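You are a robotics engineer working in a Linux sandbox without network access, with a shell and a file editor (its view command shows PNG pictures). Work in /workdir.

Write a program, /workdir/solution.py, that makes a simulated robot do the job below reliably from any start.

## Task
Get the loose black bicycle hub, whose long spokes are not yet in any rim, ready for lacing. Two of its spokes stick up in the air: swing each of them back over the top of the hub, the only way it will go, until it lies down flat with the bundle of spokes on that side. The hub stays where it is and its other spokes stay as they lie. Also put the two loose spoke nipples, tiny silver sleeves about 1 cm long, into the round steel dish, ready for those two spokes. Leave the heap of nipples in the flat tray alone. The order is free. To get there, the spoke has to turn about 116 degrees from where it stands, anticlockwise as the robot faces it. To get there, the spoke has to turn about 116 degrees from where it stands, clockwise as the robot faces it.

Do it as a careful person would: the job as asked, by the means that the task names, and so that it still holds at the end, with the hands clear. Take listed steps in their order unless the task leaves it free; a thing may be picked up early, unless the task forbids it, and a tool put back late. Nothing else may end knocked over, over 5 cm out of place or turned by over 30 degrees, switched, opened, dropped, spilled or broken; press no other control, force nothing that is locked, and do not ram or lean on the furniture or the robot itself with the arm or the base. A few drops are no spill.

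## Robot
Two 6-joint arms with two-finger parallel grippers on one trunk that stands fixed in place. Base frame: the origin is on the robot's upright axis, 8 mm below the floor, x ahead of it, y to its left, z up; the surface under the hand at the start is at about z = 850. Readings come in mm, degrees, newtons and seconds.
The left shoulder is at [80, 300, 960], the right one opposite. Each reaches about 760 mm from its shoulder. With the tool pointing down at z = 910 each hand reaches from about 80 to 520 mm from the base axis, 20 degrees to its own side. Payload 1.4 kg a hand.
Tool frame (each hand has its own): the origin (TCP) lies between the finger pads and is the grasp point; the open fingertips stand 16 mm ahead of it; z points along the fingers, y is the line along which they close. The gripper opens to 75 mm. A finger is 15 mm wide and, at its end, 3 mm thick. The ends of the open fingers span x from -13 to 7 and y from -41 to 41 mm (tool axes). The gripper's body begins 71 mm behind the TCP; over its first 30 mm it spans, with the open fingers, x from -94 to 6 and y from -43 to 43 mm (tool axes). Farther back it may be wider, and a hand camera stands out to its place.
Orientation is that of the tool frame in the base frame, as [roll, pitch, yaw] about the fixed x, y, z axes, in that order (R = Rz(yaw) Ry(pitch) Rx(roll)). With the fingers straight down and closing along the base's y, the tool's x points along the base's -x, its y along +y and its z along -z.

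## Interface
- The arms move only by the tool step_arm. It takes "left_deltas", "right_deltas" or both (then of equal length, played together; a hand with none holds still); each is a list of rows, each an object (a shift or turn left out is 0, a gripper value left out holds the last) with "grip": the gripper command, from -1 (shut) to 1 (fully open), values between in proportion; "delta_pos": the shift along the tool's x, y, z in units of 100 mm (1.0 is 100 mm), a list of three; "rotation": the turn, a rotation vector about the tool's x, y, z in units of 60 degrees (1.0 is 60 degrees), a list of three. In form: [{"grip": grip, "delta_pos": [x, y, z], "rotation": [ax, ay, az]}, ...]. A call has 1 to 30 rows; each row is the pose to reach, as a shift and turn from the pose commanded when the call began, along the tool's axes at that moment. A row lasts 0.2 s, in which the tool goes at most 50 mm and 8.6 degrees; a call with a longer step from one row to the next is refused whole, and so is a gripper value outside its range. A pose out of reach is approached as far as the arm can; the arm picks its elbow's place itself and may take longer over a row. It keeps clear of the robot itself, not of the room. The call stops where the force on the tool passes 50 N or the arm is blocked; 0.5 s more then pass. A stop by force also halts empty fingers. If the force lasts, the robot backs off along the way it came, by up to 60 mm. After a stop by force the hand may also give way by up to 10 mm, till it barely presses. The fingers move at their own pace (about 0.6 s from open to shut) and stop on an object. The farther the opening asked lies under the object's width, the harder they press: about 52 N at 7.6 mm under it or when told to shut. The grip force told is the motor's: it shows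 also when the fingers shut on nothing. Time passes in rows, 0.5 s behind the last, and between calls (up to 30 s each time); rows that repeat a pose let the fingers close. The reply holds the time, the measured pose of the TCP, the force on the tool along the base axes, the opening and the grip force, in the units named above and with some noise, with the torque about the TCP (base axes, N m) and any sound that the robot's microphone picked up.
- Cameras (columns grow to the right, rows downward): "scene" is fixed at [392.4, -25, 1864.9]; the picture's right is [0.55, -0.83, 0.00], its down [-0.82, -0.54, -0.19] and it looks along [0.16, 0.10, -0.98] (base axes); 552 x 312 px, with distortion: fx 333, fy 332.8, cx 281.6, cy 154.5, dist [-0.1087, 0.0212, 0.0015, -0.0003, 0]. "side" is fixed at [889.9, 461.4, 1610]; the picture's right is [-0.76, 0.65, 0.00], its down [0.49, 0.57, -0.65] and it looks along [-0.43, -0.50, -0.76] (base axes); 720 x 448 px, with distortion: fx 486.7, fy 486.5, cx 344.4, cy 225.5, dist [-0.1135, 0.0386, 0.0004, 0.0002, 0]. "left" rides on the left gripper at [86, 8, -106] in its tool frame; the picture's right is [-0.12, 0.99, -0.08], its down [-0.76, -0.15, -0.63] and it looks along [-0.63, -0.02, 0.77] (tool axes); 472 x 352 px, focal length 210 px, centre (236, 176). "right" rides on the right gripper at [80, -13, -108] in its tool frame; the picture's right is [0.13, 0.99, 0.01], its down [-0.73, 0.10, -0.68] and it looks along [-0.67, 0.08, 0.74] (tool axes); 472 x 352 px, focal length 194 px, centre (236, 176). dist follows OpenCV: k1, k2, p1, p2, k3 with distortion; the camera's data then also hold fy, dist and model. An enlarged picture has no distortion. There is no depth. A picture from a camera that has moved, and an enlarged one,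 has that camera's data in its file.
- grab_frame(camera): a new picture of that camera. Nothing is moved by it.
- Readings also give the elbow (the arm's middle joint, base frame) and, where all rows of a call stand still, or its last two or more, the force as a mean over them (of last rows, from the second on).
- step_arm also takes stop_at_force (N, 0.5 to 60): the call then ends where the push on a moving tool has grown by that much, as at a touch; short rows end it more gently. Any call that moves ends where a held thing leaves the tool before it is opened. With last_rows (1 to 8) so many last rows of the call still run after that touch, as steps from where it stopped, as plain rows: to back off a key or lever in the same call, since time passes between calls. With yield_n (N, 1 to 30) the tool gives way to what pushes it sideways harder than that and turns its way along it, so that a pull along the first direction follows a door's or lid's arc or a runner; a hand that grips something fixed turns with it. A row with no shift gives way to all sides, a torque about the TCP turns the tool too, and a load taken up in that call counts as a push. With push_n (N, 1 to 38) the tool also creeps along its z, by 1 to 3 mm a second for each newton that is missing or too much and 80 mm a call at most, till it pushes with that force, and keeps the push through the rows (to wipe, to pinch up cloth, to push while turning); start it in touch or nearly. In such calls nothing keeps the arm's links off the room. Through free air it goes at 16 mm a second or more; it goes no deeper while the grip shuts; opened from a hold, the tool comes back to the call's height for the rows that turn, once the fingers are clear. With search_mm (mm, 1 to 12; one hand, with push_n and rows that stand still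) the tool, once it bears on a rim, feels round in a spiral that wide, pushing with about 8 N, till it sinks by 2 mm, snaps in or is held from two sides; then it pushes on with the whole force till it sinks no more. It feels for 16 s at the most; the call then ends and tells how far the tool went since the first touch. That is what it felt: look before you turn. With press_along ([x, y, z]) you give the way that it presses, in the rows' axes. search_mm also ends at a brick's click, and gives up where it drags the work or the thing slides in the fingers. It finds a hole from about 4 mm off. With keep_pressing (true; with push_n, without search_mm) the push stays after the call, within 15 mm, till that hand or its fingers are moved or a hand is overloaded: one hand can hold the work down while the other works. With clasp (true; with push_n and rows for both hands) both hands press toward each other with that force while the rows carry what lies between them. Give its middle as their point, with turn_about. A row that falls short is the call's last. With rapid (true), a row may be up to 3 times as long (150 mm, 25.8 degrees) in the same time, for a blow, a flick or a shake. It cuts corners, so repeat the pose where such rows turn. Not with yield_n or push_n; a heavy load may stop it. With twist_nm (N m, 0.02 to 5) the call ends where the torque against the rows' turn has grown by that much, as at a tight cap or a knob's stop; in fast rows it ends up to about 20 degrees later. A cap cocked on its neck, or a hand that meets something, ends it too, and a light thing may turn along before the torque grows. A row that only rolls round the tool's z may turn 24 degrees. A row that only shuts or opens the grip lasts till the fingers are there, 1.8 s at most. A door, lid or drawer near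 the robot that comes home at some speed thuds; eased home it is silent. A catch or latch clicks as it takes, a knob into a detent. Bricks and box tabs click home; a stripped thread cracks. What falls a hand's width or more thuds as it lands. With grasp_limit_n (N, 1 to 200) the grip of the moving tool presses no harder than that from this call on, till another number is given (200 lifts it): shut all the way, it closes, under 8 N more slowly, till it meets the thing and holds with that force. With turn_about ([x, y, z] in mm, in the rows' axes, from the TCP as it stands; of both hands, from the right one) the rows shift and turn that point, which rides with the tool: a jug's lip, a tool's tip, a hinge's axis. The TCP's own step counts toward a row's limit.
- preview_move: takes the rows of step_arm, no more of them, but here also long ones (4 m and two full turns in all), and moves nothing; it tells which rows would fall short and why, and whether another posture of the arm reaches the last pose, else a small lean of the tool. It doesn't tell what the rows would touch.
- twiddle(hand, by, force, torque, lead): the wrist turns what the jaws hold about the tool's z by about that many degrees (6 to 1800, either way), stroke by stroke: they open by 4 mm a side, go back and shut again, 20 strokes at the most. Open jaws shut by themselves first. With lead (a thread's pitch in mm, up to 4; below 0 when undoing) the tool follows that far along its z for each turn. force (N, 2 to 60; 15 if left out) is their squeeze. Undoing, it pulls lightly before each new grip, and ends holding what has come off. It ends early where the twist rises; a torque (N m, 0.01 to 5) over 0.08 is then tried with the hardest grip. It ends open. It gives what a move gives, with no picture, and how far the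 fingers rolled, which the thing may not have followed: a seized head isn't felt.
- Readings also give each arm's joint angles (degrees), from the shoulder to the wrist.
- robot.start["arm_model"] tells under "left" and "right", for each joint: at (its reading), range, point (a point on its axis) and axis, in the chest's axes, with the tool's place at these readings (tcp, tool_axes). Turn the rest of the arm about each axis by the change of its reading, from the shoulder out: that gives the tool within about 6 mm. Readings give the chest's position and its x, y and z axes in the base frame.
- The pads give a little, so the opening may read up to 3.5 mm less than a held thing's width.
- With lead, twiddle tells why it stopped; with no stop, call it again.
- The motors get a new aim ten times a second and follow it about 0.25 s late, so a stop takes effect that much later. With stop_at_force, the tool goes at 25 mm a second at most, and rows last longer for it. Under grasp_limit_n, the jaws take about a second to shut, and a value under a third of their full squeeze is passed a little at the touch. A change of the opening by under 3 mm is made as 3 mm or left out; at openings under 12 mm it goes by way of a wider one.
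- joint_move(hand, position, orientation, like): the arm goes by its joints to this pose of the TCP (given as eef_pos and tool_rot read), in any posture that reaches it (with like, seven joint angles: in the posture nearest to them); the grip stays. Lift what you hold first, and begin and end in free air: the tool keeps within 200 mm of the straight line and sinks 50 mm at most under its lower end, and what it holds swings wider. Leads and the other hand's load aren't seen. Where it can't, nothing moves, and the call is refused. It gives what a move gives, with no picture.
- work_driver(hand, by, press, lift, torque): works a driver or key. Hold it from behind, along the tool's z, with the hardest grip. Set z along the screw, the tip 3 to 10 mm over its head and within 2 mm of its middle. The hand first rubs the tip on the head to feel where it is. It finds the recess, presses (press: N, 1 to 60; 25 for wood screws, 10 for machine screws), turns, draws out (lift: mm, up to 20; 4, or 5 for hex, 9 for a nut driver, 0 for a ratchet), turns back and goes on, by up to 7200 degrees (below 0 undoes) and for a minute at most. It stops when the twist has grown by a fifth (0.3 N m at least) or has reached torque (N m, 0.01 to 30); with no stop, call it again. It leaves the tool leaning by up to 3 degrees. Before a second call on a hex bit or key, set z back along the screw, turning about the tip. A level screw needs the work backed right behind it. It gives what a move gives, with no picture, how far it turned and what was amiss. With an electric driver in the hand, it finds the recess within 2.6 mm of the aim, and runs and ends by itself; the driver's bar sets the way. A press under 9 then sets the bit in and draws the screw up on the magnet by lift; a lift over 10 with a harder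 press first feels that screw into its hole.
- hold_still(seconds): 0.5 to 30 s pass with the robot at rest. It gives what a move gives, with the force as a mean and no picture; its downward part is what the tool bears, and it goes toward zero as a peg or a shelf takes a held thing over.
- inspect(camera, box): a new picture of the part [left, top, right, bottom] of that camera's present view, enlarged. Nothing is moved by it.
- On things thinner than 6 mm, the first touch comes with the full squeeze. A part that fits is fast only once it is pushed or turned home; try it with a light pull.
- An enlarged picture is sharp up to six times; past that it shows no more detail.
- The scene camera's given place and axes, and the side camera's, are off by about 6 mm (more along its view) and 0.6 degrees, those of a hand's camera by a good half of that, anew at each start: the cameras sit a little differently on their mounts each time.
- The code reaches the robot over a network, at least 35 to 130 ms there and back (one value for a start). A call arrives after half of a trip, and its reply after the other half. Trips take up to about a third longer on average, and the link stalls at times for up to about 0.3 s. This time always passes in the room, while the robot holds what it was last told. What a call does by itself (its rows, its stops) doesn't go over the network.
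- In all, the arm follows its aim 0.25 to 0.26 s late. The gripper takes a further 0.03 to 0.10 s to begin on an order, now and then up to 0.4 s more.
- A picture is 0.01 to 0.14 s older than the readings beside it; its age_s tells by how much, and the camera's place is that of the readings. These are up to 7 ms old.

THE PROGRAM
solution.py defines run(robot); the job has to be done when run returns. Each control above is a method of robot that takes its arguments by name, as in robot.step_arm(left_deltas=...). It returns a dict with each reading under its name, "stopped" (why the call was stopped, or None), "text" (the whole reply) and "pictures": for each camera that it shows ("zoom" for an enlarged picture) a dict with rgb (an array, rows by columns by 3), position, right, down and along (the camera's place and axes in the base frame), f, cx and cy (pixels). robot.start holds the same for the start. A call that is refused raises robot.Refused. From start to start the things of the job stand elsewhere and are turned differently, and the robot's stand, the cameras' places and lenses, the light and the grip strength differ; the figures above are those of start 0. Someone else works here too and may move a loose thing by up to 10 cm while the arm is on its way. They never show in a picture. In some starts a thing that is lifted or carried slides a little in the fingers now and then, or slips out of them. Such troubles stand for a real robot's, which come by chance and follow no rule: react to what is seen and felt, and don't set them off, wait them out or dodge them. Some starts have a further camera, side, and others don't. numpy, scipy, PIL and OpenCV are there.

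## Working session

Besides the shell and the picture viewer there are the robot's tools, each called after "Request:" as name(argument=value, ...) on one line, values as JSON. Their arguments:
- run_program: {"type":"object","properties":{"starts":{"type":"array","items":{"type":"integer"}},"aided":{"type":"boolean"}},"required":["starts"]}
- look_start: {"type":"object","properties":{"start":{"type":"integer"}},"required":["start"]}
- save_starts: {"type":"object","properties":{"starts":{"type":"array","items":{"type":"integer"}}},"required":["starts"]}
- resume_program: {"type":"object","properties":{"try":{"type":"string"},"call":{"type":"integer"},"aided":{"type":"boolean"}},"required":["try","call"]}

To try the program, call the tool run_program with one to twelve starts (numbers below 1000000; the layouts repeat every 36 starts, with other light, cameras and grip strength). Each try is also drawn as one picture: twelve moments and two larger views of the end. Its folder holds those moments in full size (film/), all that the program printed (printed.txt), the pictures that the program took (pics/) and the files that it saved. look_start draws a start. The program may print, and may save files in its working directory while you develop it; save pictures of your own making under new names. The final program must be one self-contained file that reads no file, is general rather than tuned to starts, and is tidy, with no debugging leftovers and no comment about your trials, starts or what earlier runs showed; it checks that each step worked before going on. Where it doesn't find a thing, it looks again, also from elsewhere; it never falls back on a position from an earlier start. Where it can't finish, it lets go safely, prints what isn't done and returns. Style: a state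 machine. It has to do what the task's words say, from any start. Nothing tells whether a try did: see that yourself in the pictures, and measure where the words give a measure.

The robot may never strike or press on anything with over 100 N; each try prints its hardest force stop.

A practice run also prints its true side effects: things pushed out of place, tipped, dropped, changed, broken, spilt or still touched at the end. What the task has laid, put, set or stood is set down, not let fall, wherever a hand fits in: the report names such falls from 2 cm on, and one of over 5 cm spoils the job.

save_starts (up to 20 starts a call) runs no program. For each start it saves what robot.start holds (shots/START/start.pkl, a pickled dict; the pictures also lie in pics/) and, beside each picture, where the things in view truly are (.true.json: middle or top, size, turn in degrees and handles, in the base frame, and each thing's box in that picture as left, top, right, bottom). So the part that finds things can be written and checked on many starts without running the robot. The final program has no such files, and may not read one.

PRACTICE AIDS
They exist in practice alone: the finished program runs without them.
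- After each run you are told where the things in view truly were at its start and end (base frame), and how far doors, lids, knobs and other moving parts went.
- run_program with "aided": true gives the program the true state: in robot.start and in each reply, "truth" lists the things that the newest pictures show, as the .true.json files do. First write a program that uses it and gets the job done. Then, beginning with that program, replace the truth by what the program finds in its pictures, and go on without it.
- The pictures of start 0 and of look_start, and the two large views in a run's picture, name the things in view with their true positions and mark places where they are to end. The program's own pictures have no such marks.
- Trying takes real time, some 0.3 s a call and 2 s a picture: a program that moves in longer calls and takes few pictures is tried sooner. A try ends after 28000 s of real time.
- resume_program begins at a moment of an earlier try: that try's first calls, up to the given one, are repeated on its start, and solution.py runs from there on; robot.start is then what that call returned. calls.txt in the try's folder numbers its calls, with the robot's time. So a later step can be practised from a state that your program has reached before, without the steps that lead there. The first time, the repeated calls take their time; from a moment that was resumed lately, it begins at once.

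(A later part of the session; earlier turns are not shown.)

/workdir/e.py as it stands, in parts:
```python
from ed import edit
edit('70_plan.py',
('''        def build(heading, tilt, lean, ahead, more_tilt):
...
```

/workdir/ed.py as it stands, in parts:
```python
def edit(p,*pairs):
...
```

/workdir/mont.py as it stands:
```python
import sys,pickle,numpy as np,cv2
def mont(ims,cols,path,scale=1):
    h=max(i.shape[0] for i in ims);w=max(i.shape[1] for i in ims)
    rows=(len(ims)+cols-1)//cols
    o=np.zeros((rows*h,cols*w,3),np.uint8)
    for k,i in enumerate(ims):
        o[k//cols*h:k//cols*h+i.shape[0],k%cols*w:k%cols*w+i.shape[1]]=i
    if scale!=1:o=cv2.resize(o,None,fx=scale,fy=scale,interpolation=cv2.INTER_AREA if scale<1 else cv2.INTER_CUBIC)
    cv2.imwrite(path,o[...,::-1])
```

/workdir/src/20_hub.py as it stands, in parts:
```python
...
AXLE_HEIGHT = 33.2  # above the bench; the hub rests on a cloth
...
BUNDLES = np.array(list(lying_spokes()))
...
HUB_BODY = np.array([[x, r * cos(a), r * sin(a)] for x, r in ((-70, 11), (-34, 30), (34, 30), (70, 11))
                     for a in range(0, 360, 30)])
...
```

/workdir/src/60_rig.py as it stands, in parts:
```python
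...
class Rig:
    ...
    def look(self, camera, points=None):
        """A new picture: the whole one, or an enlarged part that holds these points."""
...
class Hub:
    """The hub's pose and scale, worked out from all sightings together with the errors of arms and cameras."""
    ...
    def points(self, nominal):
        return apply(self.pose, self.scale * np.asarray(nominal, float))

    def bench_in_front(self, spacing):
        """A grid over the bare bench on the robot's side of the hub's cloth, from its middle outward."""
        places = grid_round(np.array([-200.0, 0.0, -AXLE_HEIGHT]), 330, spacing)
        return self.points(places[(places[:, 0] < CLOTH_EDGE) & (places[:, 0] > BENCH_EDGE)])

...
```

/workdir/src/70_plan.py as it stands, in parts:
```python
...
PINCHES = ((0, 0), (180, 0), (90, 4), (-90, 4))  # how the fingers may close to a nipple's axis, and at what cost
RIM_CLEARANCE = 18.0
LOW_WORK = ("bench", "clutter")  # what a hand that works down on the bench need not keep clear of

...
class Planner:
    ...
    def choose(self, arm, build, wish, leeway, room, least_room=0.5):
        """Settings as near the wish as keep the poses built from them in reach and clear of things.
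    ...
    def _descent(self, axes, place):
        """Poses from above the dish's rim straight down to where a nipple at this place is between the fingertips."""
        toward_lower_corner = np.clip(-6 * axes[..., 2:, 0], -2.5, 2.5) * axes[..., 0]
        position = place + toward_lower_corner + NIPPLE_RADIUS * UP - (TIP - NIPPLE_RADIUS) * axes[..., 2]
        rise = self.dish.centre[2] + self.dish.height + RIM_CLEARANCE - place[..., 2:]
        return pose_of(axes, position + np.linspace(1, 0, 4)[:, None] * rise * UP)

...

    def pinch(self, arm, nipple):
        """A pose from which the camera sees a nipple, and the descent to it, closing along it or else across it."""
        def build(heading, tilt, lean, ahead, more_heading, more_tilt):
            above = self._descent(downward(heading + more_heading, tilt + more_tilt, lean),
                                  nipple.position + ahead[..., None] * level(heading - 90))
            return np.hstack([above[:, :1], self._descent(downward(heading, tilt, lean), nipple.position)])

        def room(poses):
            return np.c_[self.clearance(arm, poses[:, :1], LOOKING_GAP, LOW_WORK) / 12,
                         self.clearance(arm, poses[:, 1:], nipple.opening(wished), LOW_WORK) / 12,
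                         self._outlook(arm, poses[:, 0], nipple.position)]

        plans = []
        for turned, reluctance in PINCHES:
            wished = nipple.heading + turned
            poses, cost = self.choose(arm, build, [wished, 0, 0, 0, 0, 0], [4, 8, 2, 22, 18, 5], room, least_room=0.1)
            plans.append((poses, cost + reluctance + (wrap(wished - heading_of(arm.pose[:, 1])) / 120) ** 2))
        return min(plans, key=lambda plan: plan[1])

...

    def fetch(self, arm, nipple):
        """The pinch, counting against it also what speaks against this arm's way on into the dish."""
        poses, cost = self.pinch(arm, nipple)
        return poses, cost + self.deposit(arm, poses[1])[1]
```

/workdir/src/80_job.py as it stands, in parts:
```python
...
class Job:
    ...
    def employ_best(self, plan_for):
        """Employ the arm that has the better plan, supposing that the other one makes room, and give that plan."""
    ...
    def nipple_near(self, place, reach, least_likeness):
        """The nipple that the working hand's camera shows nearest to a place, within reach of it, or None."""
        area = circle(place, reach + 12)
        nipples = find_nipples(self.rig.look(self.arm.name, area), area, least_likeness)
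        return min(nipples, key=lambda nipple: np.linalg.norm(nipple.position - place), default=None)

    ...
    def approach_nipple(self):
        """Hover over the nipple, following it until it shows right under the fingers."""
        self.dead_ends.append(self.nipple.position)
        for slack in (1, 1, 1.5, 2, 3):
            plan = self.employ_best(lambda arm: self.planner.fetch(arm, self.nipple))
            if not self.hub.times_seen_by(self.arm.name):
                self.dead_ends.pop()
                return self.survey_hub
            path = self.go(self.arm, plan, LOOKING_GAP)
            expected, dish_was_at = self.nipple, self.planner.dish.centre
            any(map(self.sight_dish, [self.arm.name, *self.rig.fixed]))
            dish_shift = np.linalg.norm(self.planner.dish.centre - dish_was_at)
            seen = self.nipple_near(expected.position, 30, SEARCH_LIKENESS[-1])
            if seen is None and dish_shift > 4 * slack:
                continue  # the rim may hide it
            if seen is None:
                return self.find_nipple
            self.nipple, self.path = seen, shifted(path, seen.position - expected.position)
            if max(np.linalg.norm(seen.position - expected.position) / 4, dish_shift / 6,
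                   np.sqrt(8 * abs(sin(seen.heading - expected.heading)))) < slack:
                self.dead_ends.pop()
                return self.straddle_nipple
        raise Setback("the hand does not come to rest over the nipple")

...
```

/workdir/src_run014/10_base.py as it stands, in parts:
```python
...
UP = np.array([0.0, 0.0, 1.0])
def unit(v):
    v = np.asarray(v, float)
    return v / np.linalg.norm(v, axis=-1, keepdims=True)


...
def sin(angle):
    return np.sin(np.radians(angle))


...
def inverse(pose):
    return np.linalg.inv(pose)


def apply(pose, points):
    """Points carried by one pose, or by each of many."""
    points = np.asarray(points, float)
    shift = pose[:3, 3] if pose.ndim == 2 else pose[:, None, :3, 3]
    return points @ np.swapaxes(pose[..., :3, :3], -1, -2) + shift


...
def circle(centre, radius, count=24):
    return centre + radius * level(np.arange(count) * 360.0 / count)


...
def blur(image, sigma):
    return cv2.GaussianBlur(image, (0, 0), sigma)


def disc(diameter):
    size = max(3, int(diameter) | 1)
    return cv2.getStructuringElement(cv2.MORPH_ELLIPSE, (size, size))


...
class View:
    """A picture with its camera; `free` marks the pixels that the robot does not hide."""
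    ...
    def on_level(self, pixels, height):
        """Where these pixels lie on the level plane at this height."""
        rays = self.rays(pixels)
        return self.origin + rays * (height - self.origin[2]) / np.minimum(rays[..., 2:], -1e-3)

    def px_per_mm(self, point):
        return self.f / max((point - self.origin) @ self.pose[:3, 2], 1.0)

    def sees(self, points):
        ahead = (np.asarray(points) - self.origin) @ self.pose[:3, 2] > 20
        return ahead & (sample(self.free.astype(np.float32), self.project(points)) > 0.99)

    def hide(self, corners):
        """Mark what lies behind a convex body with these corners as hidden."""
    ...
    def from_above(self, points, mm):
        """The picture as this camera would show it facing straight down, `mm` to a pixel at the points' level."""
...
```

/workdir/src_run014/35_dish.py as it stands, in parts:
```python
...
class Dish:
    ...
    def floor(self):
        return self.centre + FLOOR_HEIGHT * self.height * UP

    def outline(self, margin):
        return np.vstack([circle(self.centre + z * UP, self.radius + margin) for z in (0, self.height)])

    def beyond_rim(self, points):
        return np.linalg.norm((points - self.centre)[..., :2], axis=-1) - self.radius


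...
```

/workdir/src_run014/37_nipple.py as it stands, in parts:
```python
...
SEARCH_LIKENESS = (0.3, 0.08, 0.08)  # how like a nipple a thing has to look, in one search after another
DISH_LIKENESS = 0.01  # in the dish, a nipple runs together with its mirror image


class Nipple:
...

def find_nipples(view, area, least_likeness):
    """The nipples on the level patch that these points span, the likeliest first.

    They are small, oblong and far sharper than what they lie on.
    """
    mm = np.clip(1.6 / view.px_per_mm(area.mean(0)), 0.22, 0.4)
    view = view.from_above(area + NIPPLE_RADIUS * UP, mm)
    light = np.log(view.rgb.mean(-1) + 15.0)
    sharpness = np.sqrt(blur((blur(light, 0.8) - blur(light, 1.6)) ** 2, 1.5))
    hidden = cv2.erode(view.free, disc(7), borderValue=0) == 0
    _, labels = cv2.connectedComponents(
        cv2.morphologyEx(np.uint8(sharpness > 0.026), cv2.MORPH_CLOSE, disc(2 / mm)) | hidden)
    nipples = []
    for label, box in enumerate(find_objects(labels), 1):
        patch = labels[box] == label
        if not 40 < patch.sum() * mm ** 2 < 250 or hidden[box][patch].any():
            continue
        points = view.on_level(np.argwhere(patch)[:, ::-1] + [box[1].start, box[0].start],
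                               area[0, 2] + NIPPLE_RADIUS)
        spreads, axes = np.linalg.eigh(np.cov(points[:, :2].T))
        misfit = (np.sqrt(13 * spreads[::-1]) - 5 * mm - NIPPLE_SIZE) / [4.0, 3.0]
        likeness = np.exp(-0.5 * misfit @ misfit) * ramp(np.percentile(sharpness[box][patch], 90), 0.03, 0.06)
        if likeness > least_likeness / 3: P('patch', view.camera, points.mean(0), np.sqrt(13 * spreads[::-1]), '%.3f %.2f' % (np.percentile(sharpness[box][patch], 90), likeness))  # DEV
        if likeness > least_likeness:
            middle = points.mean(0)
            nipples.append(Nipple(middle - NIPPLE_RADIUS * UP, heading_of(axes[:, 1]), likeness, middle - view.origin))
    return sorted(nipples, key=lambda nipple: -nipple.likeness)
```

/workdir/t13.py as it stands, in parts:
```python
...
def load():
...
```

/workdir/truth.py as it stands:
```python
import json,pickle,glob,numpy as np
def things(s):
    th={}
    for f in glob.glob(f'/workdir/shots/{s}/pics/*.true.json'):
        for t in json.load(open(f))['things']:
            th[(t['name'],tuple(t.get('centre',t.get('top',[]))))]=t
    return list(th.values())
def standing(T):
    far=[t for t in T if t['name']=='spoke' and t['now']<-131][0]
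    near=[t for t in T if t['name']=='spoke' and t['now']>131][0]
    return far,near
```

Request:
run_program(starts=[360000,540029,720034,180003,900031,36014])

```text
start 360000: the program ran to its end; ended at 310 s after 202 calls; force stops 0; side effects: none; picture: runs/020_start360000/film.png
truly, at the start (base frame, mm): spoke middle [748.0, 11.0, 1011.0], turned to -131.8 degrees (shut -132.0, open 132.0); spoke middle [703.0, 97.0, 1003.0], turned to 131.8 degrees (shut -132.0, open 132.0); spoke nipple middle [525.0, -56.0, 853.0], turned -93.0 degrees; steel parts dish middle [465.0, 55.0, 875.0], turned 72.0 degrees; spoke middle [634.0, 191.0, 877.0], turned to 61.4 degrees (shut -132.0, open 132.0); spoke middle [651.0, 206.0, 870.0], turned to 17.7 degrees (shut -132.0, open 132.0); spoke middle [674.0, 209.0, 862.0], turned to -25.9 degrees (shut -132.0, open 132.0); spoke middle [694.0, 198.0, 859.0], turned to -68.9 degrees (shut -132.0, open 132.0); spoke middle [644.0, -106.0, 877.0], turned to -60.9 degrees (shut -132.0, open 132.0); spoke middle [654.0, -118.0, 870.0], turned to -17.8 degrees (shut -132.0, open 132.0); spoke middle [633.0, -85.0, 880.0], turned to -102.4 degrees (shut -132.0, open 132.0); spoke middle [708.0, 204.0, 861.0], turned to -48.1 degrees (shut -132.0, open 132.0); spoke middle [712.0, 212.0, 868.0], turned to -5.2 degrees (shut -132.0, open 132.0); spoke middle [665.0, -119.0, 863.0], turned to 26.1 degrees (shut -132.0, open 132.0); spoke middle [705.0, 189.0, 858.0], turned to -89.2 degrees (shut -132.0, open 132.0); spoke middle [714.0, 208.0, 876.0], turned to 38.0 degrees (shut -132.0, open 132.0)
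truly, at the end (base frame, mm): spoke middle [767.0, 208.0, 866.0], turned to -15.8 degrees (shut -132.0, open 132.0); spoke middle [691.0, -124.0, 868.0], turned to 4.8 degrees (shut -132.0, open 132.0); spoke nipple middle [465.0, 22.0, 869.0], turned 49.0 degrees; steel parts dish middle [465.0, 55.0, 875.0], turned 72.0 degrees; spoke nipple middle [475.0, 78.0, 869.0], turned -100.0 degrees; rear axle nut middle [420.0, -620.0, 855.0], turned -74.0 degrees; front axle nut middle [398.0, -739.0, 855.0], turned -65.0 degrees
truly, parts that move: spoke turns from -132 (shut) to 132 (open) degrees: -131.8 at the start, -131.8 to -131.8 on the way, -131.8 at the end; spoke turns from -132 (shut) to 132 (open) degrees: 131.8 at the start, 131.8 to 131.8 on the way, 131.8 at the end; spoke turns from -132 (shut) to 132 (open) degrees: 61.4 at the start, 61.4 to 61.4 on the way, 61.4 at the end; spoke turns from -132 (shut) to 132 (open) degrees: 17.7 at the start, 17.7 to 17.7 on the way, 17.7 at the end; spoke turns from -132 (shut) to 132 (open) degrees: -25.9 at the start, -25.9 to -25.9 on the way, -25.9 at the end; spoke turns from -132 (shut) to 132 (open) degrees: -68.9 at the start, -68.9 to -68.9 on the way, -68.9 at the end; spoke turns from -132 (shut) to 132 (open) degrees: -60.9 at the start, -60.9 to -60.9 on the way, -60.9 at the end; spoke turns from -132 (shut) to 132 (open) degrees: -17.8 at the start, -17.8 to -17.8 on the way, -17.8 at the end
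Both spokes lie flat and both nipples are in the dish.

start 540029: the program ran to its end; ended at 275 s after 186 calls; force stops 0; side effects: none; picture: runs/020_start540029/film.png
truly, at the start (base frame, mm): spoke middle [614.0, -99.0, 992.0], turned to -131.8 degrees (shut -132.0, open 132.0); spoke middle [571.0, -14.0, 985.0], turned to 131.8 degrees (shut -132.0, open 132.0); spoke nipple middle [391.0, -160.0, 836.0], turned -95.0 degrees; steel parts dish middle [320.0, 107.0, 855.0], turned 177.0 degrees; spoke nipple middle [422.0, 94.0, 836.0], turned -95.0 degrees; spoke middle [507.0, -212.0, 860.0], turned to -60.9 degrees (shut -132.0, open 132.0); spoke middle [517.0, -225.0, 853.0], turned to -17.8 degrees (shut -132.0, open 132.0); spoke middle [498.0, -192.0, 863.0], turned to -102.4 degrees (shut -132.0, open 132.0); spoke middle [528.0, -226.0, 847.0], turned to 26.2 degrees (shut -132.0, open 132.0); spoke middle [542.0, -215.0, 842.0], turned to 68.6 degrees (shut -132.0, open 132.0); spoke middle [551.0, -223.0, 844.0], turned to 47.8 degrees (shut -132.0, open 132.0); spoke middle [558.0, -227.0, 859.0], turned to -38.4 degrees (shut -132.0, open 132.0); spoke middle [563.0, -214.0, 865.0], turned to -80.5 degrees (shut -132.0, open 132.0); spoke middle [599.0, -228.0, 861.0], turned to -49.1 degrees (shut -132.0, open 132.0); spoke middle [601.0, -235.0, 853.0], turned to -5.9 degrees (shut -132.0, open 132.0); spoke middle [597.0, -213.0, 865.0], turned to -90.8 degrees (shut -132.0, open 132.0)
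truly, at the end (base frame, mm): spoke middle [631.0, 95.0, 850.0], turned to -15.8 degrees (shut -132.0, open 132.0); spoke middle [551.0, -231.0, 852.0], turned to 4.8 degrees (shut -132.0, open 132.0); spoke nipple middle [327.0, 84.0, 850.0], turned -84.0 degrees; steel parts dish middle [320.0, 107.0, 855.0], turned 177.0 degrees; spoke nipple middle [341.0, 120.0, 850.0], turned -106.0 degrees; spoke middle [507.0, -212.0, 861.0], turned to -61.0 degrees (shut -132.0, open 132.0); spoke middle [498.0, -192.0, 864.0], turned to -102.5 degrees (shut -132.0, open 132.0); spoke middle [517.0, -225.0, 854.0], turned to -17.9 degrees (shut -132.0, open 132.0); spoke middle [528.0, -226.0, 847.0], turned to 26.1 degrees (shut -132.0, open 132.0); reflector bag middle [542.0, -589.0, 867.0], turned -95.0 degrees; spoke middle [558.0, -227.0, 860.0], turned to -38.4 degrees (shut -132.0, open 132.0); spoke middle [542.0, -215.0, 842.0], turned to 68.6 degrees (shut -132.0, open 132.0); spoke middle [551.0, -223.0, 845.0], turned to 47.7 degrees (shut -132.0, open 132.0); spoke middle [563.0, -214.0, 865.0], turned to -80.6 degrees (shut -132.0, open 132.0); spoke middle [599.0, -228.0, 861.0], turned to -49.2 degrees (shut -132.0, open 132.0); spoke middle [597.0, -213.0, 866.0], turned to -90.8 degrees (shut -132.0, open 132.0)
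truly, parts that move: spoke turns from -132 (shut) to 132 (open) degrees: -131.8 at the start, -131.8 to -131.8 on the way, -131.8 at the end; spoke turns from -132 (shut) to 132 (open) degrees: 131.8 at the start, 4.8 to 131.8 on the way, 4.8 at the end; spoke turns from -132 (shut) to 132 (open) degrees: -60.9 at the start, -60.9 to -60.9 on the way, -60.9 at the end; spoke turns from -132 (shut) to 132 (open) degrees: -17.8 at the start, -17.8 to -17.8 on the way, -17.8 at the end; spoke turns from -132 (shut) to 132 (open) degrees: -102.4 at the start, -102.4 to -102.4 on the way, -102.4 at the end; spoke turns from -132 (shut) to 132 (open) degrees: 26.2 at the start, 26.1 to 26.2 on the way, 26.1 at the end; spoke turns from -132 (shut) to 132 (open) degrees: 68.6 at the start, 68.6 to 68.6 on the way, 68.6 at the end; spoke turns from -132 (shut) to 132 (open) degrees: 47.8 at the start, 47.8 to 47.8 on the way, 47.8 at the end
Both spokes lie flat and both nipples are in the dish.

start 720034: the program ran to its end; ended at 273 s after 214 calls; force stops 0; side effects: none; picture: runs/020_start720034/film.png
truly, at the start (base frame, mm): spoke middle [617.0, 58.0, 981.0], turned to -131.8 degrees (shut -132.0, open 132.0); spoke middle [563.0, 136.0, 974.0], turned to 131.8 degrees (shut -132.0, open 132.0); steel parts dish middle [381.0, 73.0, 846.0], turned 95.0 degrees; spoke nipple middle [399.0, 220.0, 826.0], turned -86.0 degrees; spoke middle [483.0, 219.0, 850.0], turned to 61.4 degrees (shut -132.0, open 132.0); spoke middle [498.0, 237.0, 843.0], turned to 17.8 degrees (shut -132.0, open 132.0); spoke middle [520.0, 242.0, 835.0], turned to -25.9 degrees (shut -132.0, open 132.0); spoke middle [541.0, 233.0, 832.0], turned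 to -68.9 degrees (shut -132.0, open 132.0); spoke middle [556.0, 249.0, 841.0], turned to -5.2 degrees (shut -132.0, open 132.0); spoke middle [559.0, 246.0, 849.0], turned to 38.1 degrees (shut -132.0, open 132.0); spoke middle [554.0, 241.0, 834.0], turned to -48.1 degrees (shut -132.0, open 132.0); spoke middle [552.0, 226.0, 831.0], turned to -89.2 degrees (shut -132.0, open 132.0); spoke middle [563.0, 232.0, 854.0], turned to 80.3 degrees (shut -132.0, open 132.0); spoke middle [596.0, 239.0, 854.0], turned to 69.9 degrees (shut -132.0, open 132.0); spoke middle [599.0, 251.0, 847.0], turned to 27.3 degrees (shut -132.0, open 132.0); spoke middle [607.0, 242.0, 833.0], turned to -58.6 degrees (shut -132.0, open 132.0)
truly, at the end (base frame, mm): spoke middle [609.0, 253.0, 840.0], turned to -15.8 degrees (shut -132.0, open 132.0); spoke middle [574.0, -81.0, 842.0], turned to 4.9 degrees (shut -132.0, open 132.0); spoke nipple middle [384.0, 50.0, 841.0], turned -84.0 degrees; steel parts dish middle [381.0, 73.0, 846.0], turned 95.0 degrees; spoke nipple middle [385.0, 98.0, 841.0], turned -86.0 degrees; rear axle nut middle [332.0, -578.0, 829.0], turned -112.0 degrees; spoke middle [483.0, 219.0, 851.0], turned to 61.7 degrees (shut -132.0, open 132.0); spoke middle [498.0, 236.0, 844.0], turned to 18.0 degrees (shut -132.0, open 132.0); spoke middle [520.0, 242.0, 836.0], turned to -25.6 degrees (shut -132.0, open 132.0); front axle nut middle [405.0, -675.0, 829.0], turned -58.0 degrees; spoke middle [559.0, 246.0, 850.0], turned to 38.3 degrees (shut -132.0, open 132.0); spoke middle [556.0, 249.0, 842.0], turned to -5.0 degrees (shut -132.0, open 132.0); spoke middle [541.0, 233.0, 832.0], turned to -68.7 degrees (shut -132.0, open 132.0); spoke middle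 [563.0, 232.0, 855.0], turned to 80.5 degrees (shut -132.0, open 132.0); spoke middle [554.0, 241.0, 834.0], turned to -47.8 degrees (shut -132.0, open 132.0); reflector bag middle [621.0, -434.0, 857.0], turned -86.0 degrees
truly, parts that move: spoke turns from -132 (shut) to 132 (open) degrees: -131.8 at the start, -131.8 to -131.8 on the way, -131.8 at the end; spoke turns from -132 (shut) to 132 (open) degrees: 131.8 at the start, 131.8 to 131.8 on the way, 131.8 at the end; spoke turns from -132 (shut) to 132 (open) degrees: 61.4 at the start, 61.4 to 61.4 on the way, 61.4 at the end; spoke turns from -132 (shut) to 132 (open) degrees: 17.8 at the start, 17.8 to 18 on the way, 18 at the end; spoke turns from -132 (shut) to 132 (open) degrees: -25.9 at the start, -25.9 to -25.6 on the way, -25.6 at the end; spoke turns from -132 (shut) to 132 (open) degrees: -68.9 at the start, -68.9 to -68.9 on the way, -68.9 at the end; spoke turns from -132 (shut) to 132 (open) degrees: -5.2 at the start, -5.2 to -5.2 on the way, -5.2 at the end; spoke turns from -132 (shut) to 132 (open) degrees: 38.1 at the start, 38.1 to 38.1 on the way, 38.1 at the end
Both spokes lie flat and both nipples are in the dish.

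start 180003: the program ran to its end; ended at 644 s after 927 calls; force stops 0; side effects: none; picture: runs/020_start180003/film.png
truly, at the start (base frame, mm): spoke middle [723.0, -43.0, 1003.0], turned to -131.8 degrees (shut -132.0, open 132.0); spoke middle [668.0, 35.0, 996.0], turned to 131.8 degrees (shut -132.0, open 132.0); spoke nipple middle [512.0, -138.0, 847.0], turned -86.0 degrees; steel parts dish middle [451.0, 1.0, 868.0], turned -73.0 degrees; spoke middle [588.0, 119.0, 871.0], turned to 61.5 degrees (shut -132.0, open 132.0); spoke middle [603.0, 137.0, 864.0], turned to 17.8 degrees (shut -132.0, open 132.0); spoke middle [622.0, -152.0, 874.0], turned to -102.4 degrees (shut -132.0, open 132.0); spoke middle [635.0, -171.0, 871.0], turned to -60.9 degrees (shut -132.0, open 132.0); spoke middle [625.0, 142.0, 856.0], turned to -25.9 degrees (shut -132.0, open 132.0); spoke middle [647.0, -183.0, 864.0], turned to -17.7 degrees (shut -132.0, open 132.0); spoke middle [658.0, -182.0, 857.0], turned to 26.2 degrees (shut -132.0, open 132.0); spoke middle [646.0, 133.0, 853.0], turned to -68.9 degrees (shut -132.0, open 132.0); spoke middle [662.0, 149.0, 862.0], turned to -5.2 degrees (shut -132.0, open 132.0); spoke middle [659.0, 142.0, 855.0], turned to -48.1 degrees (shut -132.0, open 132.0); spoke middle [665.0, 146.0, 870.0], turned to 38.1 degrees (shut -132.0, open 132.0); spoke middle [670.0, -169.0, 853.0], turned to 68.7 degrees (shut -132.0, open 132.0)
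truly, at the end (base frame, mm): spoke middle [719.0, 153.0, 860.0], turned to -15.8 degrees (shut -132.0, open 132.0); spoke middle [684.0, -183.0, 862.0], turned to 4.9 degrees (shut -132.0, open 132.0); spoke nipple middle [512.0, -138.0, 847.0], turned -86.0 degrees; steel parts dish middle [451.0, 1.0, 868.0], turned -73.0 degrees; spoke nipple middle [462.0, 22.0, 862.0], turned -93.0 degrees
truly, parts that move: spoke turns from -132 (shut) to 132 (open) degrees: -131.8 at the start, -131.8 to -131.8 on the way, -131.8 at the end; spoke turns from -132 (shut) to 132 (open) degrees: 131.8 at the start, 131.8 to 131.8 on the way, 131.8 at the end; spoke turns from -132 (shut) to 132 (open) degrees: 61.5 at the start, 61.5 to 61.5 on the way, 61.5 at the end; spoke turns from -132 (shut) to 132 (open) degrees: 17.8 at the start, 17.8 to 17.8 on the way, 17.8 at the end; spoke turns from -132 (shut) to 132 (open) degrees: -102.4 at the start, -102.4 to -102.4 on the way, -102.4 at the end; spoke turns from -132 (shut) to 132 (open) degrees: -60.9 at the start, -60.9 to -60.9 on the way, -60.9 at the end; spoke turns from -132 (shut) to 132 (open) degrees: -25.9 at the start, -25.9 to -25.9 on the way, -25.9 at the end; spoke turns from -132 (shut) to 132 (open) degrees: -17.7 at the start, -17.8 to -17.7 on the way, -17.8 at the end
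Not done: only 1 of the 2 nipples were seen in the dish.

start 900031: the program ran to its end; ended at 306 s after 178 calls; force stops 0; side effects: none; picture: runs/020_start900031/film.png
truly, at the start (base frame, mm): spoke middle [750.0, -6.0, 992.0], turned to -131.8 degrees (shut -132.0, open 132.0); spoke middle [704.0, 78.0, 985.0], turned to 131.8 degrees (shut -132.0, open 132.0); spoke nipple middle [529.0, -76.0, 836.0], turned -92.0 degrees; steel parts dish middle [437.0, 51.0, 857.0], turned 74.0 degrees; spoke middle [634.0, 171.0, 860.0], turned to 61.4 degrees (shut -132.0, open 132.0); spoke middle [651.0, 187.0, 853.0], turned to 17.8 degrees (shut -132.0, open 132.0); spoke middle [673.0, 189.0, 845.0], turned to -25.9 degrees (shut -132.0, open 132.0); spoke middle [648.0, -123.0, 860.0], turned to -60.9 degrees (shut -132.0, open 132.0); spoke middle [658.0, -136.0, 853.0], turned to -17.7 degrees (shut -132.0, open 132.0); spoke middle [637.0, -103.0, 863.0], turned to -102.4 degrees (shut -132.0, open 132.0); spoke middle [669.0, -136.0, 846.0], turned to 26.2 degrees (shut -132.0, open 132.0); spoke middle [693.0, 178.0, 842.0], turned to -68.9 degrees (shut -132.0, open 132.0); spoke middle [710.0, 193.0, 851.0], turned to -5.2 degrees (shut -132.0, open 132.0); spoke middle [707.0, 185.0, 844.0], turned to -48.1 degrees (shut -132.0, open 132.0); spoke middle [704.0, 170.0, 841.0], turned to -89.2 degrees (shut -132.0, open 132.0); spoke middle [713.0, 189.0, 859.0], turned to 38.1 degrees (shut -132.0, open 132.0)
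truly, at the end (base frame, mm): spoke middle [764.0, 190.0, 849.0], turned to -15.9 degrees (shut -132.0, open 132.0); spoke middle [705.0, -140.0, 851.0], turned to 4.8 degrees (shut -132.0, open 132.0); spoke nipple middle [447.0, 27.0, 852.0], turned -83.0 degrees; steel parts dish middle [437.0, 49.0, 857.0], turned 74.0 degrees; spoke nipple middle [443.0, 69.0, 852.0], turned -96.0 degrees; front axle nut middle [374.0, -758.0, 838.0], turned -124.0 degrees
truly, parts that move: spoke turns from -132 (shut) to 132 (open) degrees: -131.8 at the start, -131.8 to -131.8 on the way, -131.8 at the end; spoke turns from -132 (shut) to 132 (open) degrees: 131.8 at the start, 131.8 to 131.8 on the way, 131.8 at the end; spoke turns from -132 (shut) to 132 (open) degrees: 61.4 at the start, 61.4 to 61.4 on the way, 61.4 at the end; spoke turns from -132 (shut) to 132 (open) degrees: 17.8 at the start, 17.8 to 17.8 on the way, 17.8 at the end; spoke turns from -132 (shut) to 132 (open) degrees: -25.9 at the start, -25.9 to -25.9 on the way, -25.9 at the end; spoke turns from -132 (shut) to 132 (open) degrees: -60.9 at the start, -60.9 to -60.9 on the way, -60.9 at the end; spoke turns from -132 (shut) to 132 (open) degrees: -17.7 at the start, -17.7 to -17.7 on the way, -17.7 at the end; spoke turns from -132 (shut) to 132 (open) degrees: -102.4 at the start, -102.4 to -102.4 on the way, -102.4 at the end
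Both spokes lie flat and both nipples are in the dish.

start 36014: the program ran to its end; ended at 264 s after 159 calls; force stops 0; side effects: none; picture: runs/020_start36014/film.png
truly, at the start (base frame, mm): spoke middle [654.0, -64.0, 873.0], turned to -131.8 degrees (shut -132.0, open 132.0); spoke middle [619.0, 12.0, 866.0], turned to 131.8 degrees (shut -132.0, open 132.0); steel parts dish middle [447.0, -42.0, 754.0], turned -12.0 degrees; spoke middle [551.0, -142.0, 760.0], turned to -102.4 degrees (shut -132.0, open 132.0); spoke middle [559.0, -160.0, 757.0], turned to -60.9 degrees (shut -132.0, open 132.0); spoke middle [567.0, -172.0, 751.0], turned to -17.7 degrees (shut -132.0, open 132.0); spoke middle [577.0, -172.0, 744.0], turned to 25.8 degrees (shut -132.0, open 132.0); spoke middle [589.0, -164.0, 741.0], turned to 68.7 degrees (shut -132.0, open 132.0); spoke middle [563.0, 96.0, 757.0], turned to 61.5 degrees (shut -132.0, open 132.0); spoke middle [603.0, -175.0, 757.0], turned to -38.3 degrees (shut -132.0, open 132.0); spoke middle [608.0, -163.0, 761.0], turned to -80.5 degrees (shut -132.0, open 132.0); spoke middle [597.0, -171.0, 743.0], turned to 47.8 degrees (shut -132.0, open 132.0); spoke middle [579.0, 109.0, 751.0], turned to 17.8 degrees (shut -132.0, open 132.0); spoke middle [637.0, -163.0, 762.0], turned to -90.7 degrees (shut -132.0, open 132.0); spoke middle [638.0, -176.0, 758.0], turned to -49.0 degrees (shut -132.0, open 132.0); spoke middle [640.0, -182.0, 751.0], turned to -5.9 degrees (shut -132.0, open 132.0)
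truly, at the end (base frame, mm): spoke middle [675.0, 106.0, 748.0], turned to -15.7 degrees (shut -132.0, open 132.0); spoke middle [600.0, -178.0, 750.0], turned to 4.9 degrees (shut -132.0, open 132.0); spoke nipple middle [451.0, -62.0, 750.0], turned -69.0 degrees; steel parts dish middle [446.0, -41.0, 754.0], turned -12.0 degrees; spoke nipple middle [453.0, -26.0, 750.0], turned -96.0 degrees; rear axle nut middle [280.0, -642.0, 738.0], turned -122.0 degrees; front axle nut middle [326.0, -662.0, 738.0], turned -38.0 degrees
truly, parts that move: spoke turns from -132 (shut) to 132 (open) degrees: -131.8 at the start, -131.8 to -15.7 on the way, -15.7 at the end; spoke turns from -132 (shut) to 132 (open) degrees: 131.8 at the start, 131.8 to 131.8 on the way, 131.8 at the end; spoke turns from -132 (shut) to 132 (open) degrees: -102.4 at the start, -102.4 to -102.4 on the way, -102.4 at the end; spoke turns from -132 (shut) to 132 (open) degrees: -60.9 at the start, -60.9 to -60.9 on the way, -60.9 at the end; spoke turns from -132 (shut) to 132 (open) degrees: -17.7 at the start, -17.8 to -17.7 on the way, -17.8 at the end; spoke turns from -132 (shut) to 132 (open) degrees: 25.8 at the start, 25.8 to 25.8 on the way, 25.8 at the end; spoke turns from -132 (shut) to 132 (open) degrees: 68.7 at the start, 68.7 to 68.7 on the way, 68.7 at the end; spoke turns from -132 (shut) to 132 (open) degrees: 61.5 at the start, 61.5 to 61.5 on the way, 61.5 at the end
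Both spokes lie flat and both nipples are in the dish.
```

```bash
cd /workdir; python3 - <<'E'
import json,glob,cv2,numpy as np
fs=sorted(glob.glob('runs/020_start180003/pics/*_zoom.json'),key=lambda f:int(f.split('/')[-1].split('_')[0]))
N=np.array([512,-138,847.]); T=[]; last=None
for f in fs:
    j=json.load(open(f)); d=N-j['position']; z=d@j['along']
    u,v=j['cx']+j['f']*(d@j['right'])/z, j['cy']+j['f']*(d@j['down'])/z
    n=int(f.split('/')[-1].split('_')[0])
    if n>90 and z>0 and j['f']/z>1.3:
        im=cv2.imread(f[:-4]+'png'); h,w=im.shape[:2]
        if 0<u<w and 0<v<h and j['position']!=last:
            last=j['position']
            print(n,[int(x) for x in j['position']],'%.1f'%(j['f']/z),end=' | ')
            r=int(35*j['f']/z); c=cv2.getRectSubPix(im,(2*r,2*r),(u,v)); c=cv2.resize(c,(200,200),interpolation=cv2.INTER_AREA); cv2.putText(c,str(n),(3,16),0,.55,(0,255,255),2); T.append(c)
T=T[:18]; T+=[T[0]*0]*(-len(T)%6)
cv2.imwrite('v/a.png',np.vstack([np.hstack(T[i:i+6]) for i in range(0,len(T),6)])); print(len(fs))
E
```

```text
139 [344, 27, 1018] 1.8 | 148 [285, 37, 1829] 1.6 | 154 [407, -175, 1011] 1.5 | 158 [408, -173, 1009] 1.5 | 167 [285, 37, 1829] 1.6 | 181 [1023, -540, 1292] 3.5 | 208 [285, 37, 1829] 1.6 | 224 [1023, -540, 1292] 3.5 | 249 [333, 129, 1159] 2.0 | 261 [264, -54, 1171] 1.5 | 262 [264, -54, 1172] 2.0 | 278 [427, 195, 1159] 1.9 | 297 [401, 177, 1131] 1.7 | 324 [285, 37, 1829] 1.6 | 330 [406, -172, 1013] 1.4 | 331 [406, -172, 1013] 4.7 | 333 [407, -173, 1013] 1.5 | 342 [285, 37, 1829] 1.6 | 355 [1023, -540, 1292] 3.5 | 380 [285, 37, 1829] 1.6 | 396 [1023, -540, 1292] 3.5 | 420 [339, 132, 1160] 2.0 | 446 [285, 37, 1829] 1.5 | 460 [1023, -540, 1292] 4.0 | 485 [285, 37, 1829] 1.6 | 501 [1023, -540, 1292] 4.0 | 525 [335, 129, 1159] 1.4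 | 536 [266, -55, 1167] 1.5 | 555 [429, 194, 1159] 1.7 | 567 [400, 175, 1130] 1.7 | 586 [285, 37, 1829] 1.6 | 591 [407, -173, 1011] 1.5 | 592 [407, -173, 1011] 4.7 | 600 [285, 37, 1829] 1.6 | 614 [1023, -540, 1292] 3.5 | 638 [285, 37, 1829] 1.6 | 654 [1023, -540, 1292] 3.5 | 678 [335, 130, 1161] 2.0 | 690 [264, -51, 1167] 1.5 | 707 [429, 194, 1159] 1.9 | 708 [429, 195, 1159] 1.5 | 751 [285, 37, 1829] 1.5 | 768 [1023, -540, 1292] 3.6 | 788 [285, 37, 1829] 1.5 | 807 [1023, -540, 1292] 3.6 | 829 [334, 132, 1158] 1.7 | 840 [285, 37, 1829] 1.6 | 858 [1023, -540, 1292] 3.9 | 880 [285, 37, 1829] 1.6 | 896 [1023, -540, 1292] 3.9 | 920 [331, 129, 1158] 1.7 | 933 [266, -54, 1172] 1.7 | 946 [427, 194, 1160] 1.4 | 963 [403, 171, 1130] 1.7 | 712
```

View /workdir/v/a.png

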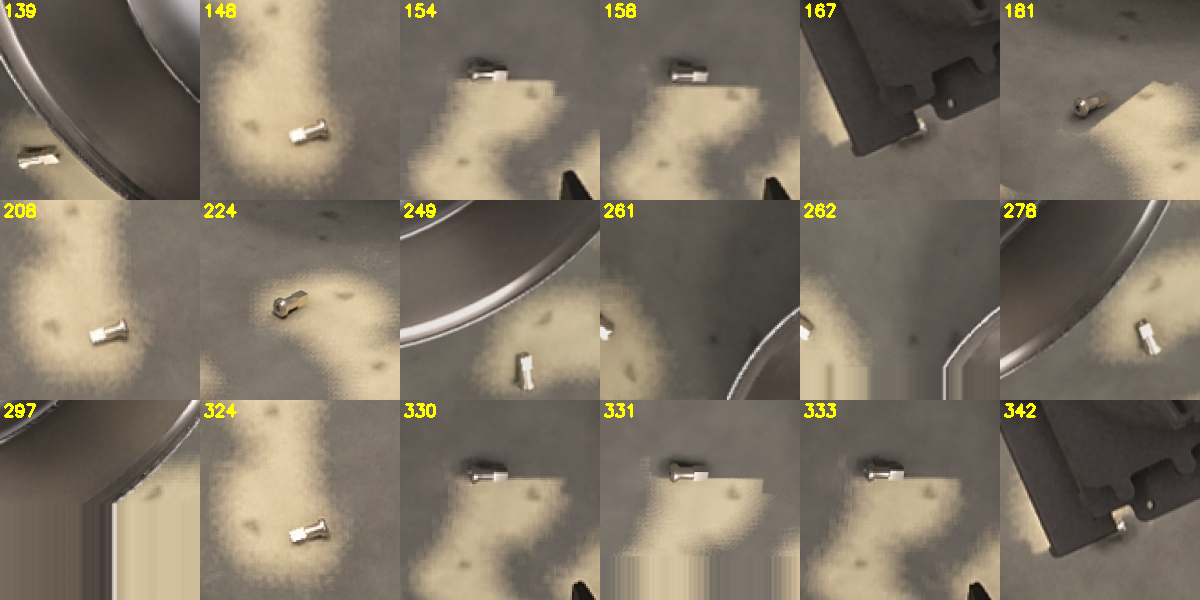

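```bash
cd /workdir && cat > t40.py <<'E'
from dev import *
import json
T=[]
for n in (155,156,159,331,592):
    f=f'runs/020_start180003/pics/{n}_zoom'
    try: j=json.load(open(f+'.json'))
    except FileNotFoundError: continue
    if j['position'][2]>1100: continue
    j['rgb']=cv2.imread(f+'.png')[...,::-1]; v=View('right',j)
    c=v.on_level(v.size/2.,844.)
    if v.px_per_mm(c)<4: continue
    area=circle(c,42)
    print(n,[(x.position.round(1),round(x.likeness,2)) for x in find_nipples(v,area,0.08)])
    mm=np.clip(1.6/v.px_per_mm(c),.22,.4); t=v.from_above(area+2.8*UP,mm)
    light=np.log(t.rgb.mean(-1)+15); s=np.sqrt(blur((blur(light,.8)-blur(light,1.6))**2,1.5))
    m=cv2.morphologyEx(np.uint8(s>.026),cv2.MORPH_CLOSE,disc(2/mm)); o=cv2.morphologyEx(m,cv2.MORPH_OPEN,disc(4.5/mm))
    T.append(np.hstack([cv2.resize(np.uint8(x),(240,240)) for x in (t.rgb[...,::-1],np.dstack([np.clip(s*2500,0,255)]*3),np.dstack([m*120+o*135]*3))]))
cv2.imwrite('v/a.png',np.vstack(T))
E
python3 t40.py
```

```text
155 []
159 []
331 []
592 []
```

View /workdir/v/a.png

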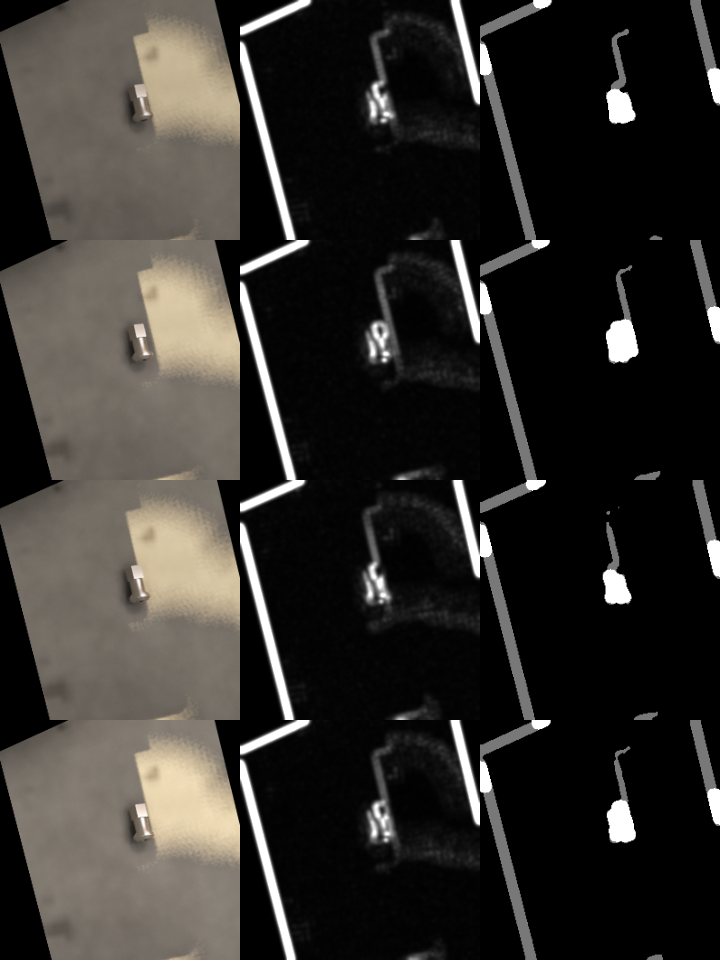

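```bash
cd /workdir && python3 - <<'E'
from ed import edit
edit('37_nipple.py',
('''DISH_LIKENESS = 0.01  # in the dish, a nipple runs together with its mirror image
''','''DISH_LIKENESS = 0.01  # in the dish, a nipple runs together with its mirror image
EDGE_WIDTH = 4.5  # the edge of a shadow makes a sharp band narrower than this
'''),
('def find_nipples(view, area, least_likeness):','def find_nipples(view, area, least_likeness, trim=False):'),
('''    They are small, oblong and far sharper than what they lie on.
''','''    They are small, oblong and far sharper than what they lie on. With `trim`, edges that touch them are cut off.
'''),
('''    _, labels = cv2.connectedComponents(
        cv2.morphologyEx(np.uint8(sharpness > 0.026), cv2.MORPH_CLOSE, disc(2 / mm)) | hidden)
''','''    sharp = cv2.morphologyEx(np.uint8(sharpness > 0.026), cv2.MORPH_CLOSE, disc(2 / mm))
    if trim:
        sharp = cv2.morphologyEx(sharp, cv2.MORPH_OPEN, disc(EDGE_WIDTH / mm))
    _, labels = cv2.connectedComponents(sharp | hidden)
'''))
edit('70_plan.py',
('''RIM_CLEARANCE = 18.0
''','''LOOKS = ((0, 0), (22, 25), (-22, -25))  # how far ahead and how far turned the hand hovers, in one look after another
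RIM_CLEARANCE = 18.0
'''),
('def pinch(self, arm, nipple):','def pinch(self, arm, nipple, look=LOOKS[0]):'),
('''            poses, cost = self.choose(arm, build, [wished, 0, 0, 0, 0, 0], [4, 8, 2, 22, 18, 5], room, least_room=0.1)
''','''            poses, cost = self.choose(arm, build, [wished, 0, 0, *look, 0], [4, 8, 2, 22, 18, 5], room, least_room=0.1)
'''),
('def fetch(self, arm, nipple):','def fetch(self, arm, nipple, look):'),
('''        poses, cost = self.pinch(arm, nipple)
''','''        poses, cost = self.pinch(arm, nipple, look)
'''))
edit('80_job.py',
('''        nipples = find_nipples(self.rig.look(self.arm.name, area), area, least_likeness)
''','''        view = self.rig.look(self.arm.name, area)
        nipples = find_nipples(view, area, least_likeness) or find_nipples(view, area, SEARCH_LIKENESS[0], trim=True)
'''),
('''        for slack in (1, 1, 1.5, 2, 3):
            plan = self.employ_best(lambda arm: self.planner.fetch(arm, self.nipple))
''','''        looks = list(LOOKS)
        for slack in (1, 1, 1.5, 1.5, 2, 3):
            plan = self.employ_best(lambda arm: self.planner.fetch(arm, self.nipple, looks[0]))
'''),
('''            if seen is None and dish_shift > 4 * slack:
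                continue  # the rim may hide it
            if seen is None:
                return self.find_nipple
''','''            if seen is None:
                looks.pop(0)  # the rim or the hand's shadow may spoil this view
                if looks:
                    continue
                return self.find_nipple
'''))
E
sed -i 's/find_nipples(v,area,0.08)/find_nipples(v,area,0.01,True)/' t40.py; python3 t40.py
cat > t41.py <<'E'
from dev import *
import json
from multiprocessing import Pool
def one(d):
    out=[]
    for f in sorted(glob.glob(d+'/pics/*_zoom.json')):
        j=json.load(open(f))
        if j['position'][2]>1060 or j['f']<700: continue
        out.append(f)
    return out
def logged(d):
    L=pickle.load(open(d+'/log.pkl','rb')); R=[]
    for i,fn,pose,free,hp,hs,dish in pickle.load(open(d+'/views.pkl','rb')):
        if fn!='nipple_near': continue
        v=View(L[i][1]['camera'],L[i][2]['pictures']['zoom']); v.pose=pose; v.free=free
        b=hp[2,3]-AXLE_HEIGHT*hs; c=v.on_level(v.size/2.,b); D=Dish(**dish); c2=v.on_level(v.size/2.,D.floor[2])
        if D.beyond_rim(c2)<-15: c=c2
        area=circle(c,42); a=find_nipples(v,area,.08); t=find_nipples(v,area,.1,True)
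        R.append((d[5:],i,[n.position for n in a],[(n.position,n.likeness) for n in t],c))
    return R
ds=[d for d in sorted(glob.glob('runs/01[456]_*')) if glob.glob(d+'/views.pkl')]
with Pool(4) as p: R=sum(p.map(logged,ds),[])
print(len(R),'pictures; plain finds none in',sum(not r[2] for r in R)); dd=[]
for d,i,a,t,c in R:
    for p,l in t:
        e=min([np.linalg.norm(p-q) for q in a],default=99)
        if e<4: dd.append(e)
        else: print('extra',d,i,'plain' if a else 'ONLY',(p-c).round(1),round(l,2))
print('shift by trimming',len(dd),np.percentile(dd,[50,90,100]).round(2))
E
python3 t41.py
```

```text
155 [(array([ 503. , -145.7,  844. ]), np.float64(0.79))]
159 [(array([ 504.3, -143.6,  844. ]), np.float64(0.62))]
331 [(array([ 502.8, -145.5,  844. ]), np.float64(0.85))]
592 [(array([ 503. , -144.1,  844. ]), np.float64(0.89))]
172 pictures; plain finds none in 12
extra 015_start2 83 ONLY [ 1.5 -3.5  0. ] 0.79
extra 016_start137 131 ONLY [-0.7  2.1 -0. ] 0.34
extra 016_start16 130 plain [ 0.4 -3.5  0. ] 0.42
shift by trimming 140 [0.3 1.6 3.8]
```

```bash
cd /workdir && cat > t42.py <<'E'
from dev import *
from multiprocessing import Pool
def logged(d):
    L=pickle.load(open(d+'/log.pkl','rb')); R=[]; n=0
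    for i,fn,pose,free,hp,hs,dish in pickle.load(open(d+'/views.pkl','rb')):
        if fn!='scan_bench' or L[i][0]!='inspect': continue
        v=View(L[i][1]['camera'],L[i][2]['pictures']['zoom']); v.pose=pose; v.free=free; n+=1
        h=Hub(None); h.pose,h.scale=hp,hs; D=Dish(**dish)
        pl=h.bench_in_front(25); pl=pl[v.sees(pl)&(unit(v.origin-pl)[:,2]>sin(45 if v.camera in('left','right') else 18))]
        if not len(pl): continue
        v.hide(D.outline(0))
        for part in (1.3*HUB_BODY,BUNDLES[BUNDLES[:,1,1]<0],BUNDLES[BUNDLES[:,1,1]>0]): v.hide(h.points(1.05*part.reshape(-1,3)))
        area=np.r_[pl-[25,25,0],pl+[25,25,0]]
        true=h.points([[*xy,-33.2] for xy in ([(-188.5,-106),(-178,145)] if hs>.96 else [(-185,-131),(-174,121)])])
        for trim in (False,True):
            for x in find_nipples(v,area,.08,trim):
                R.append((d[5:],i,v.camera,trim,np.linalg.norm(true-x.position,axis=1).min()<25,round(x.likeness,2),(apply(inverse(hp),x.position)/hs)[:2].round()))
    return n,R
ds=[d for d in sorted(glob.glob('runs/01[456]_*')) if glob.glob(d+'/views.pkl')]
with Pool(4) as p: O=p.map(logged,ds)
R=sum((o[1] for o in O),[]); print(sum(o[0] for o in O),'pictures')
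for trim in (False,True):
    for ok in (True,False): print('trim',trim,'true',ok,'>.08:',sum(r[3]==trim and r[4]==ok for r in R),'>.3:',sum(r[3]==trim and r[4]==ok and r[5]>.3 for r in R))
for r in [r for r in R if not r[4]][:25]: print(*r)
E
time python3 t42.py
```

```text
844 pictures
trim False true True >.08: 107 >.3: 105
trim False true False >.08: 24 >.3: 15
trim True true True >.08: 115 >.3: 112
trim True true False >.08: 177 >.3: 118
014_start11 83 left True False 0.51 [-63. -48.]
014_start20 76 left True False 0.52 [-75.  72.]
014_start20 76 left True False 0.44 [-75.  25.]
014_start27 113 left True False 0.62 [-128.   54.]
014_start27 114 left True False 0.52 [-187.   73.]
014_start5 118 left True False 0.27 [-201.  161.]
014_start5 120 left True False 0.23 [-334.  141.]
014_start5 121 left True False 0.57 [-223.  174.]
014_start5 121 left True False 0.54 [-238.  178.]
014_start5 121 left True False 0.32 [-211.  168.]
014_start5 123 left True False 0.6 [-203.  163.]
014_start5 124 left True False 0.63 [-214.  169.]
014_start5 125 left True False 0.35 [-262.  181.]
014_start5 125 left True False 0.19 [-331.  145.]
014_start65 169 scene True False 0.36 [-354.  -19.]
014_start65 175 scene True False 0.51 [-354.  -15.]
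014_start65 175 scene True False 0.11 [-366. -135.]
014_start65 191 side True False 0.54 [-352.   68.]
014_start65 197 side True False 0.57 [-352.   68.]
014_start65 197 side True False 0.56 [-352.   -6.]
014_start65 197 side True False 0.34 [-352.   30.]
014_start65 198 side True False 0.61 [-352.   29.]
014_start65 198 side True False 0.32 [-352.   47.]
014_start65 213 scene True False 0.34 [-354.  -86.]
014_start65 235 side True False 0.56 [-352.   -6.]
real	1m21.282s
user	1m59.246s
sys	0m13.674s
```

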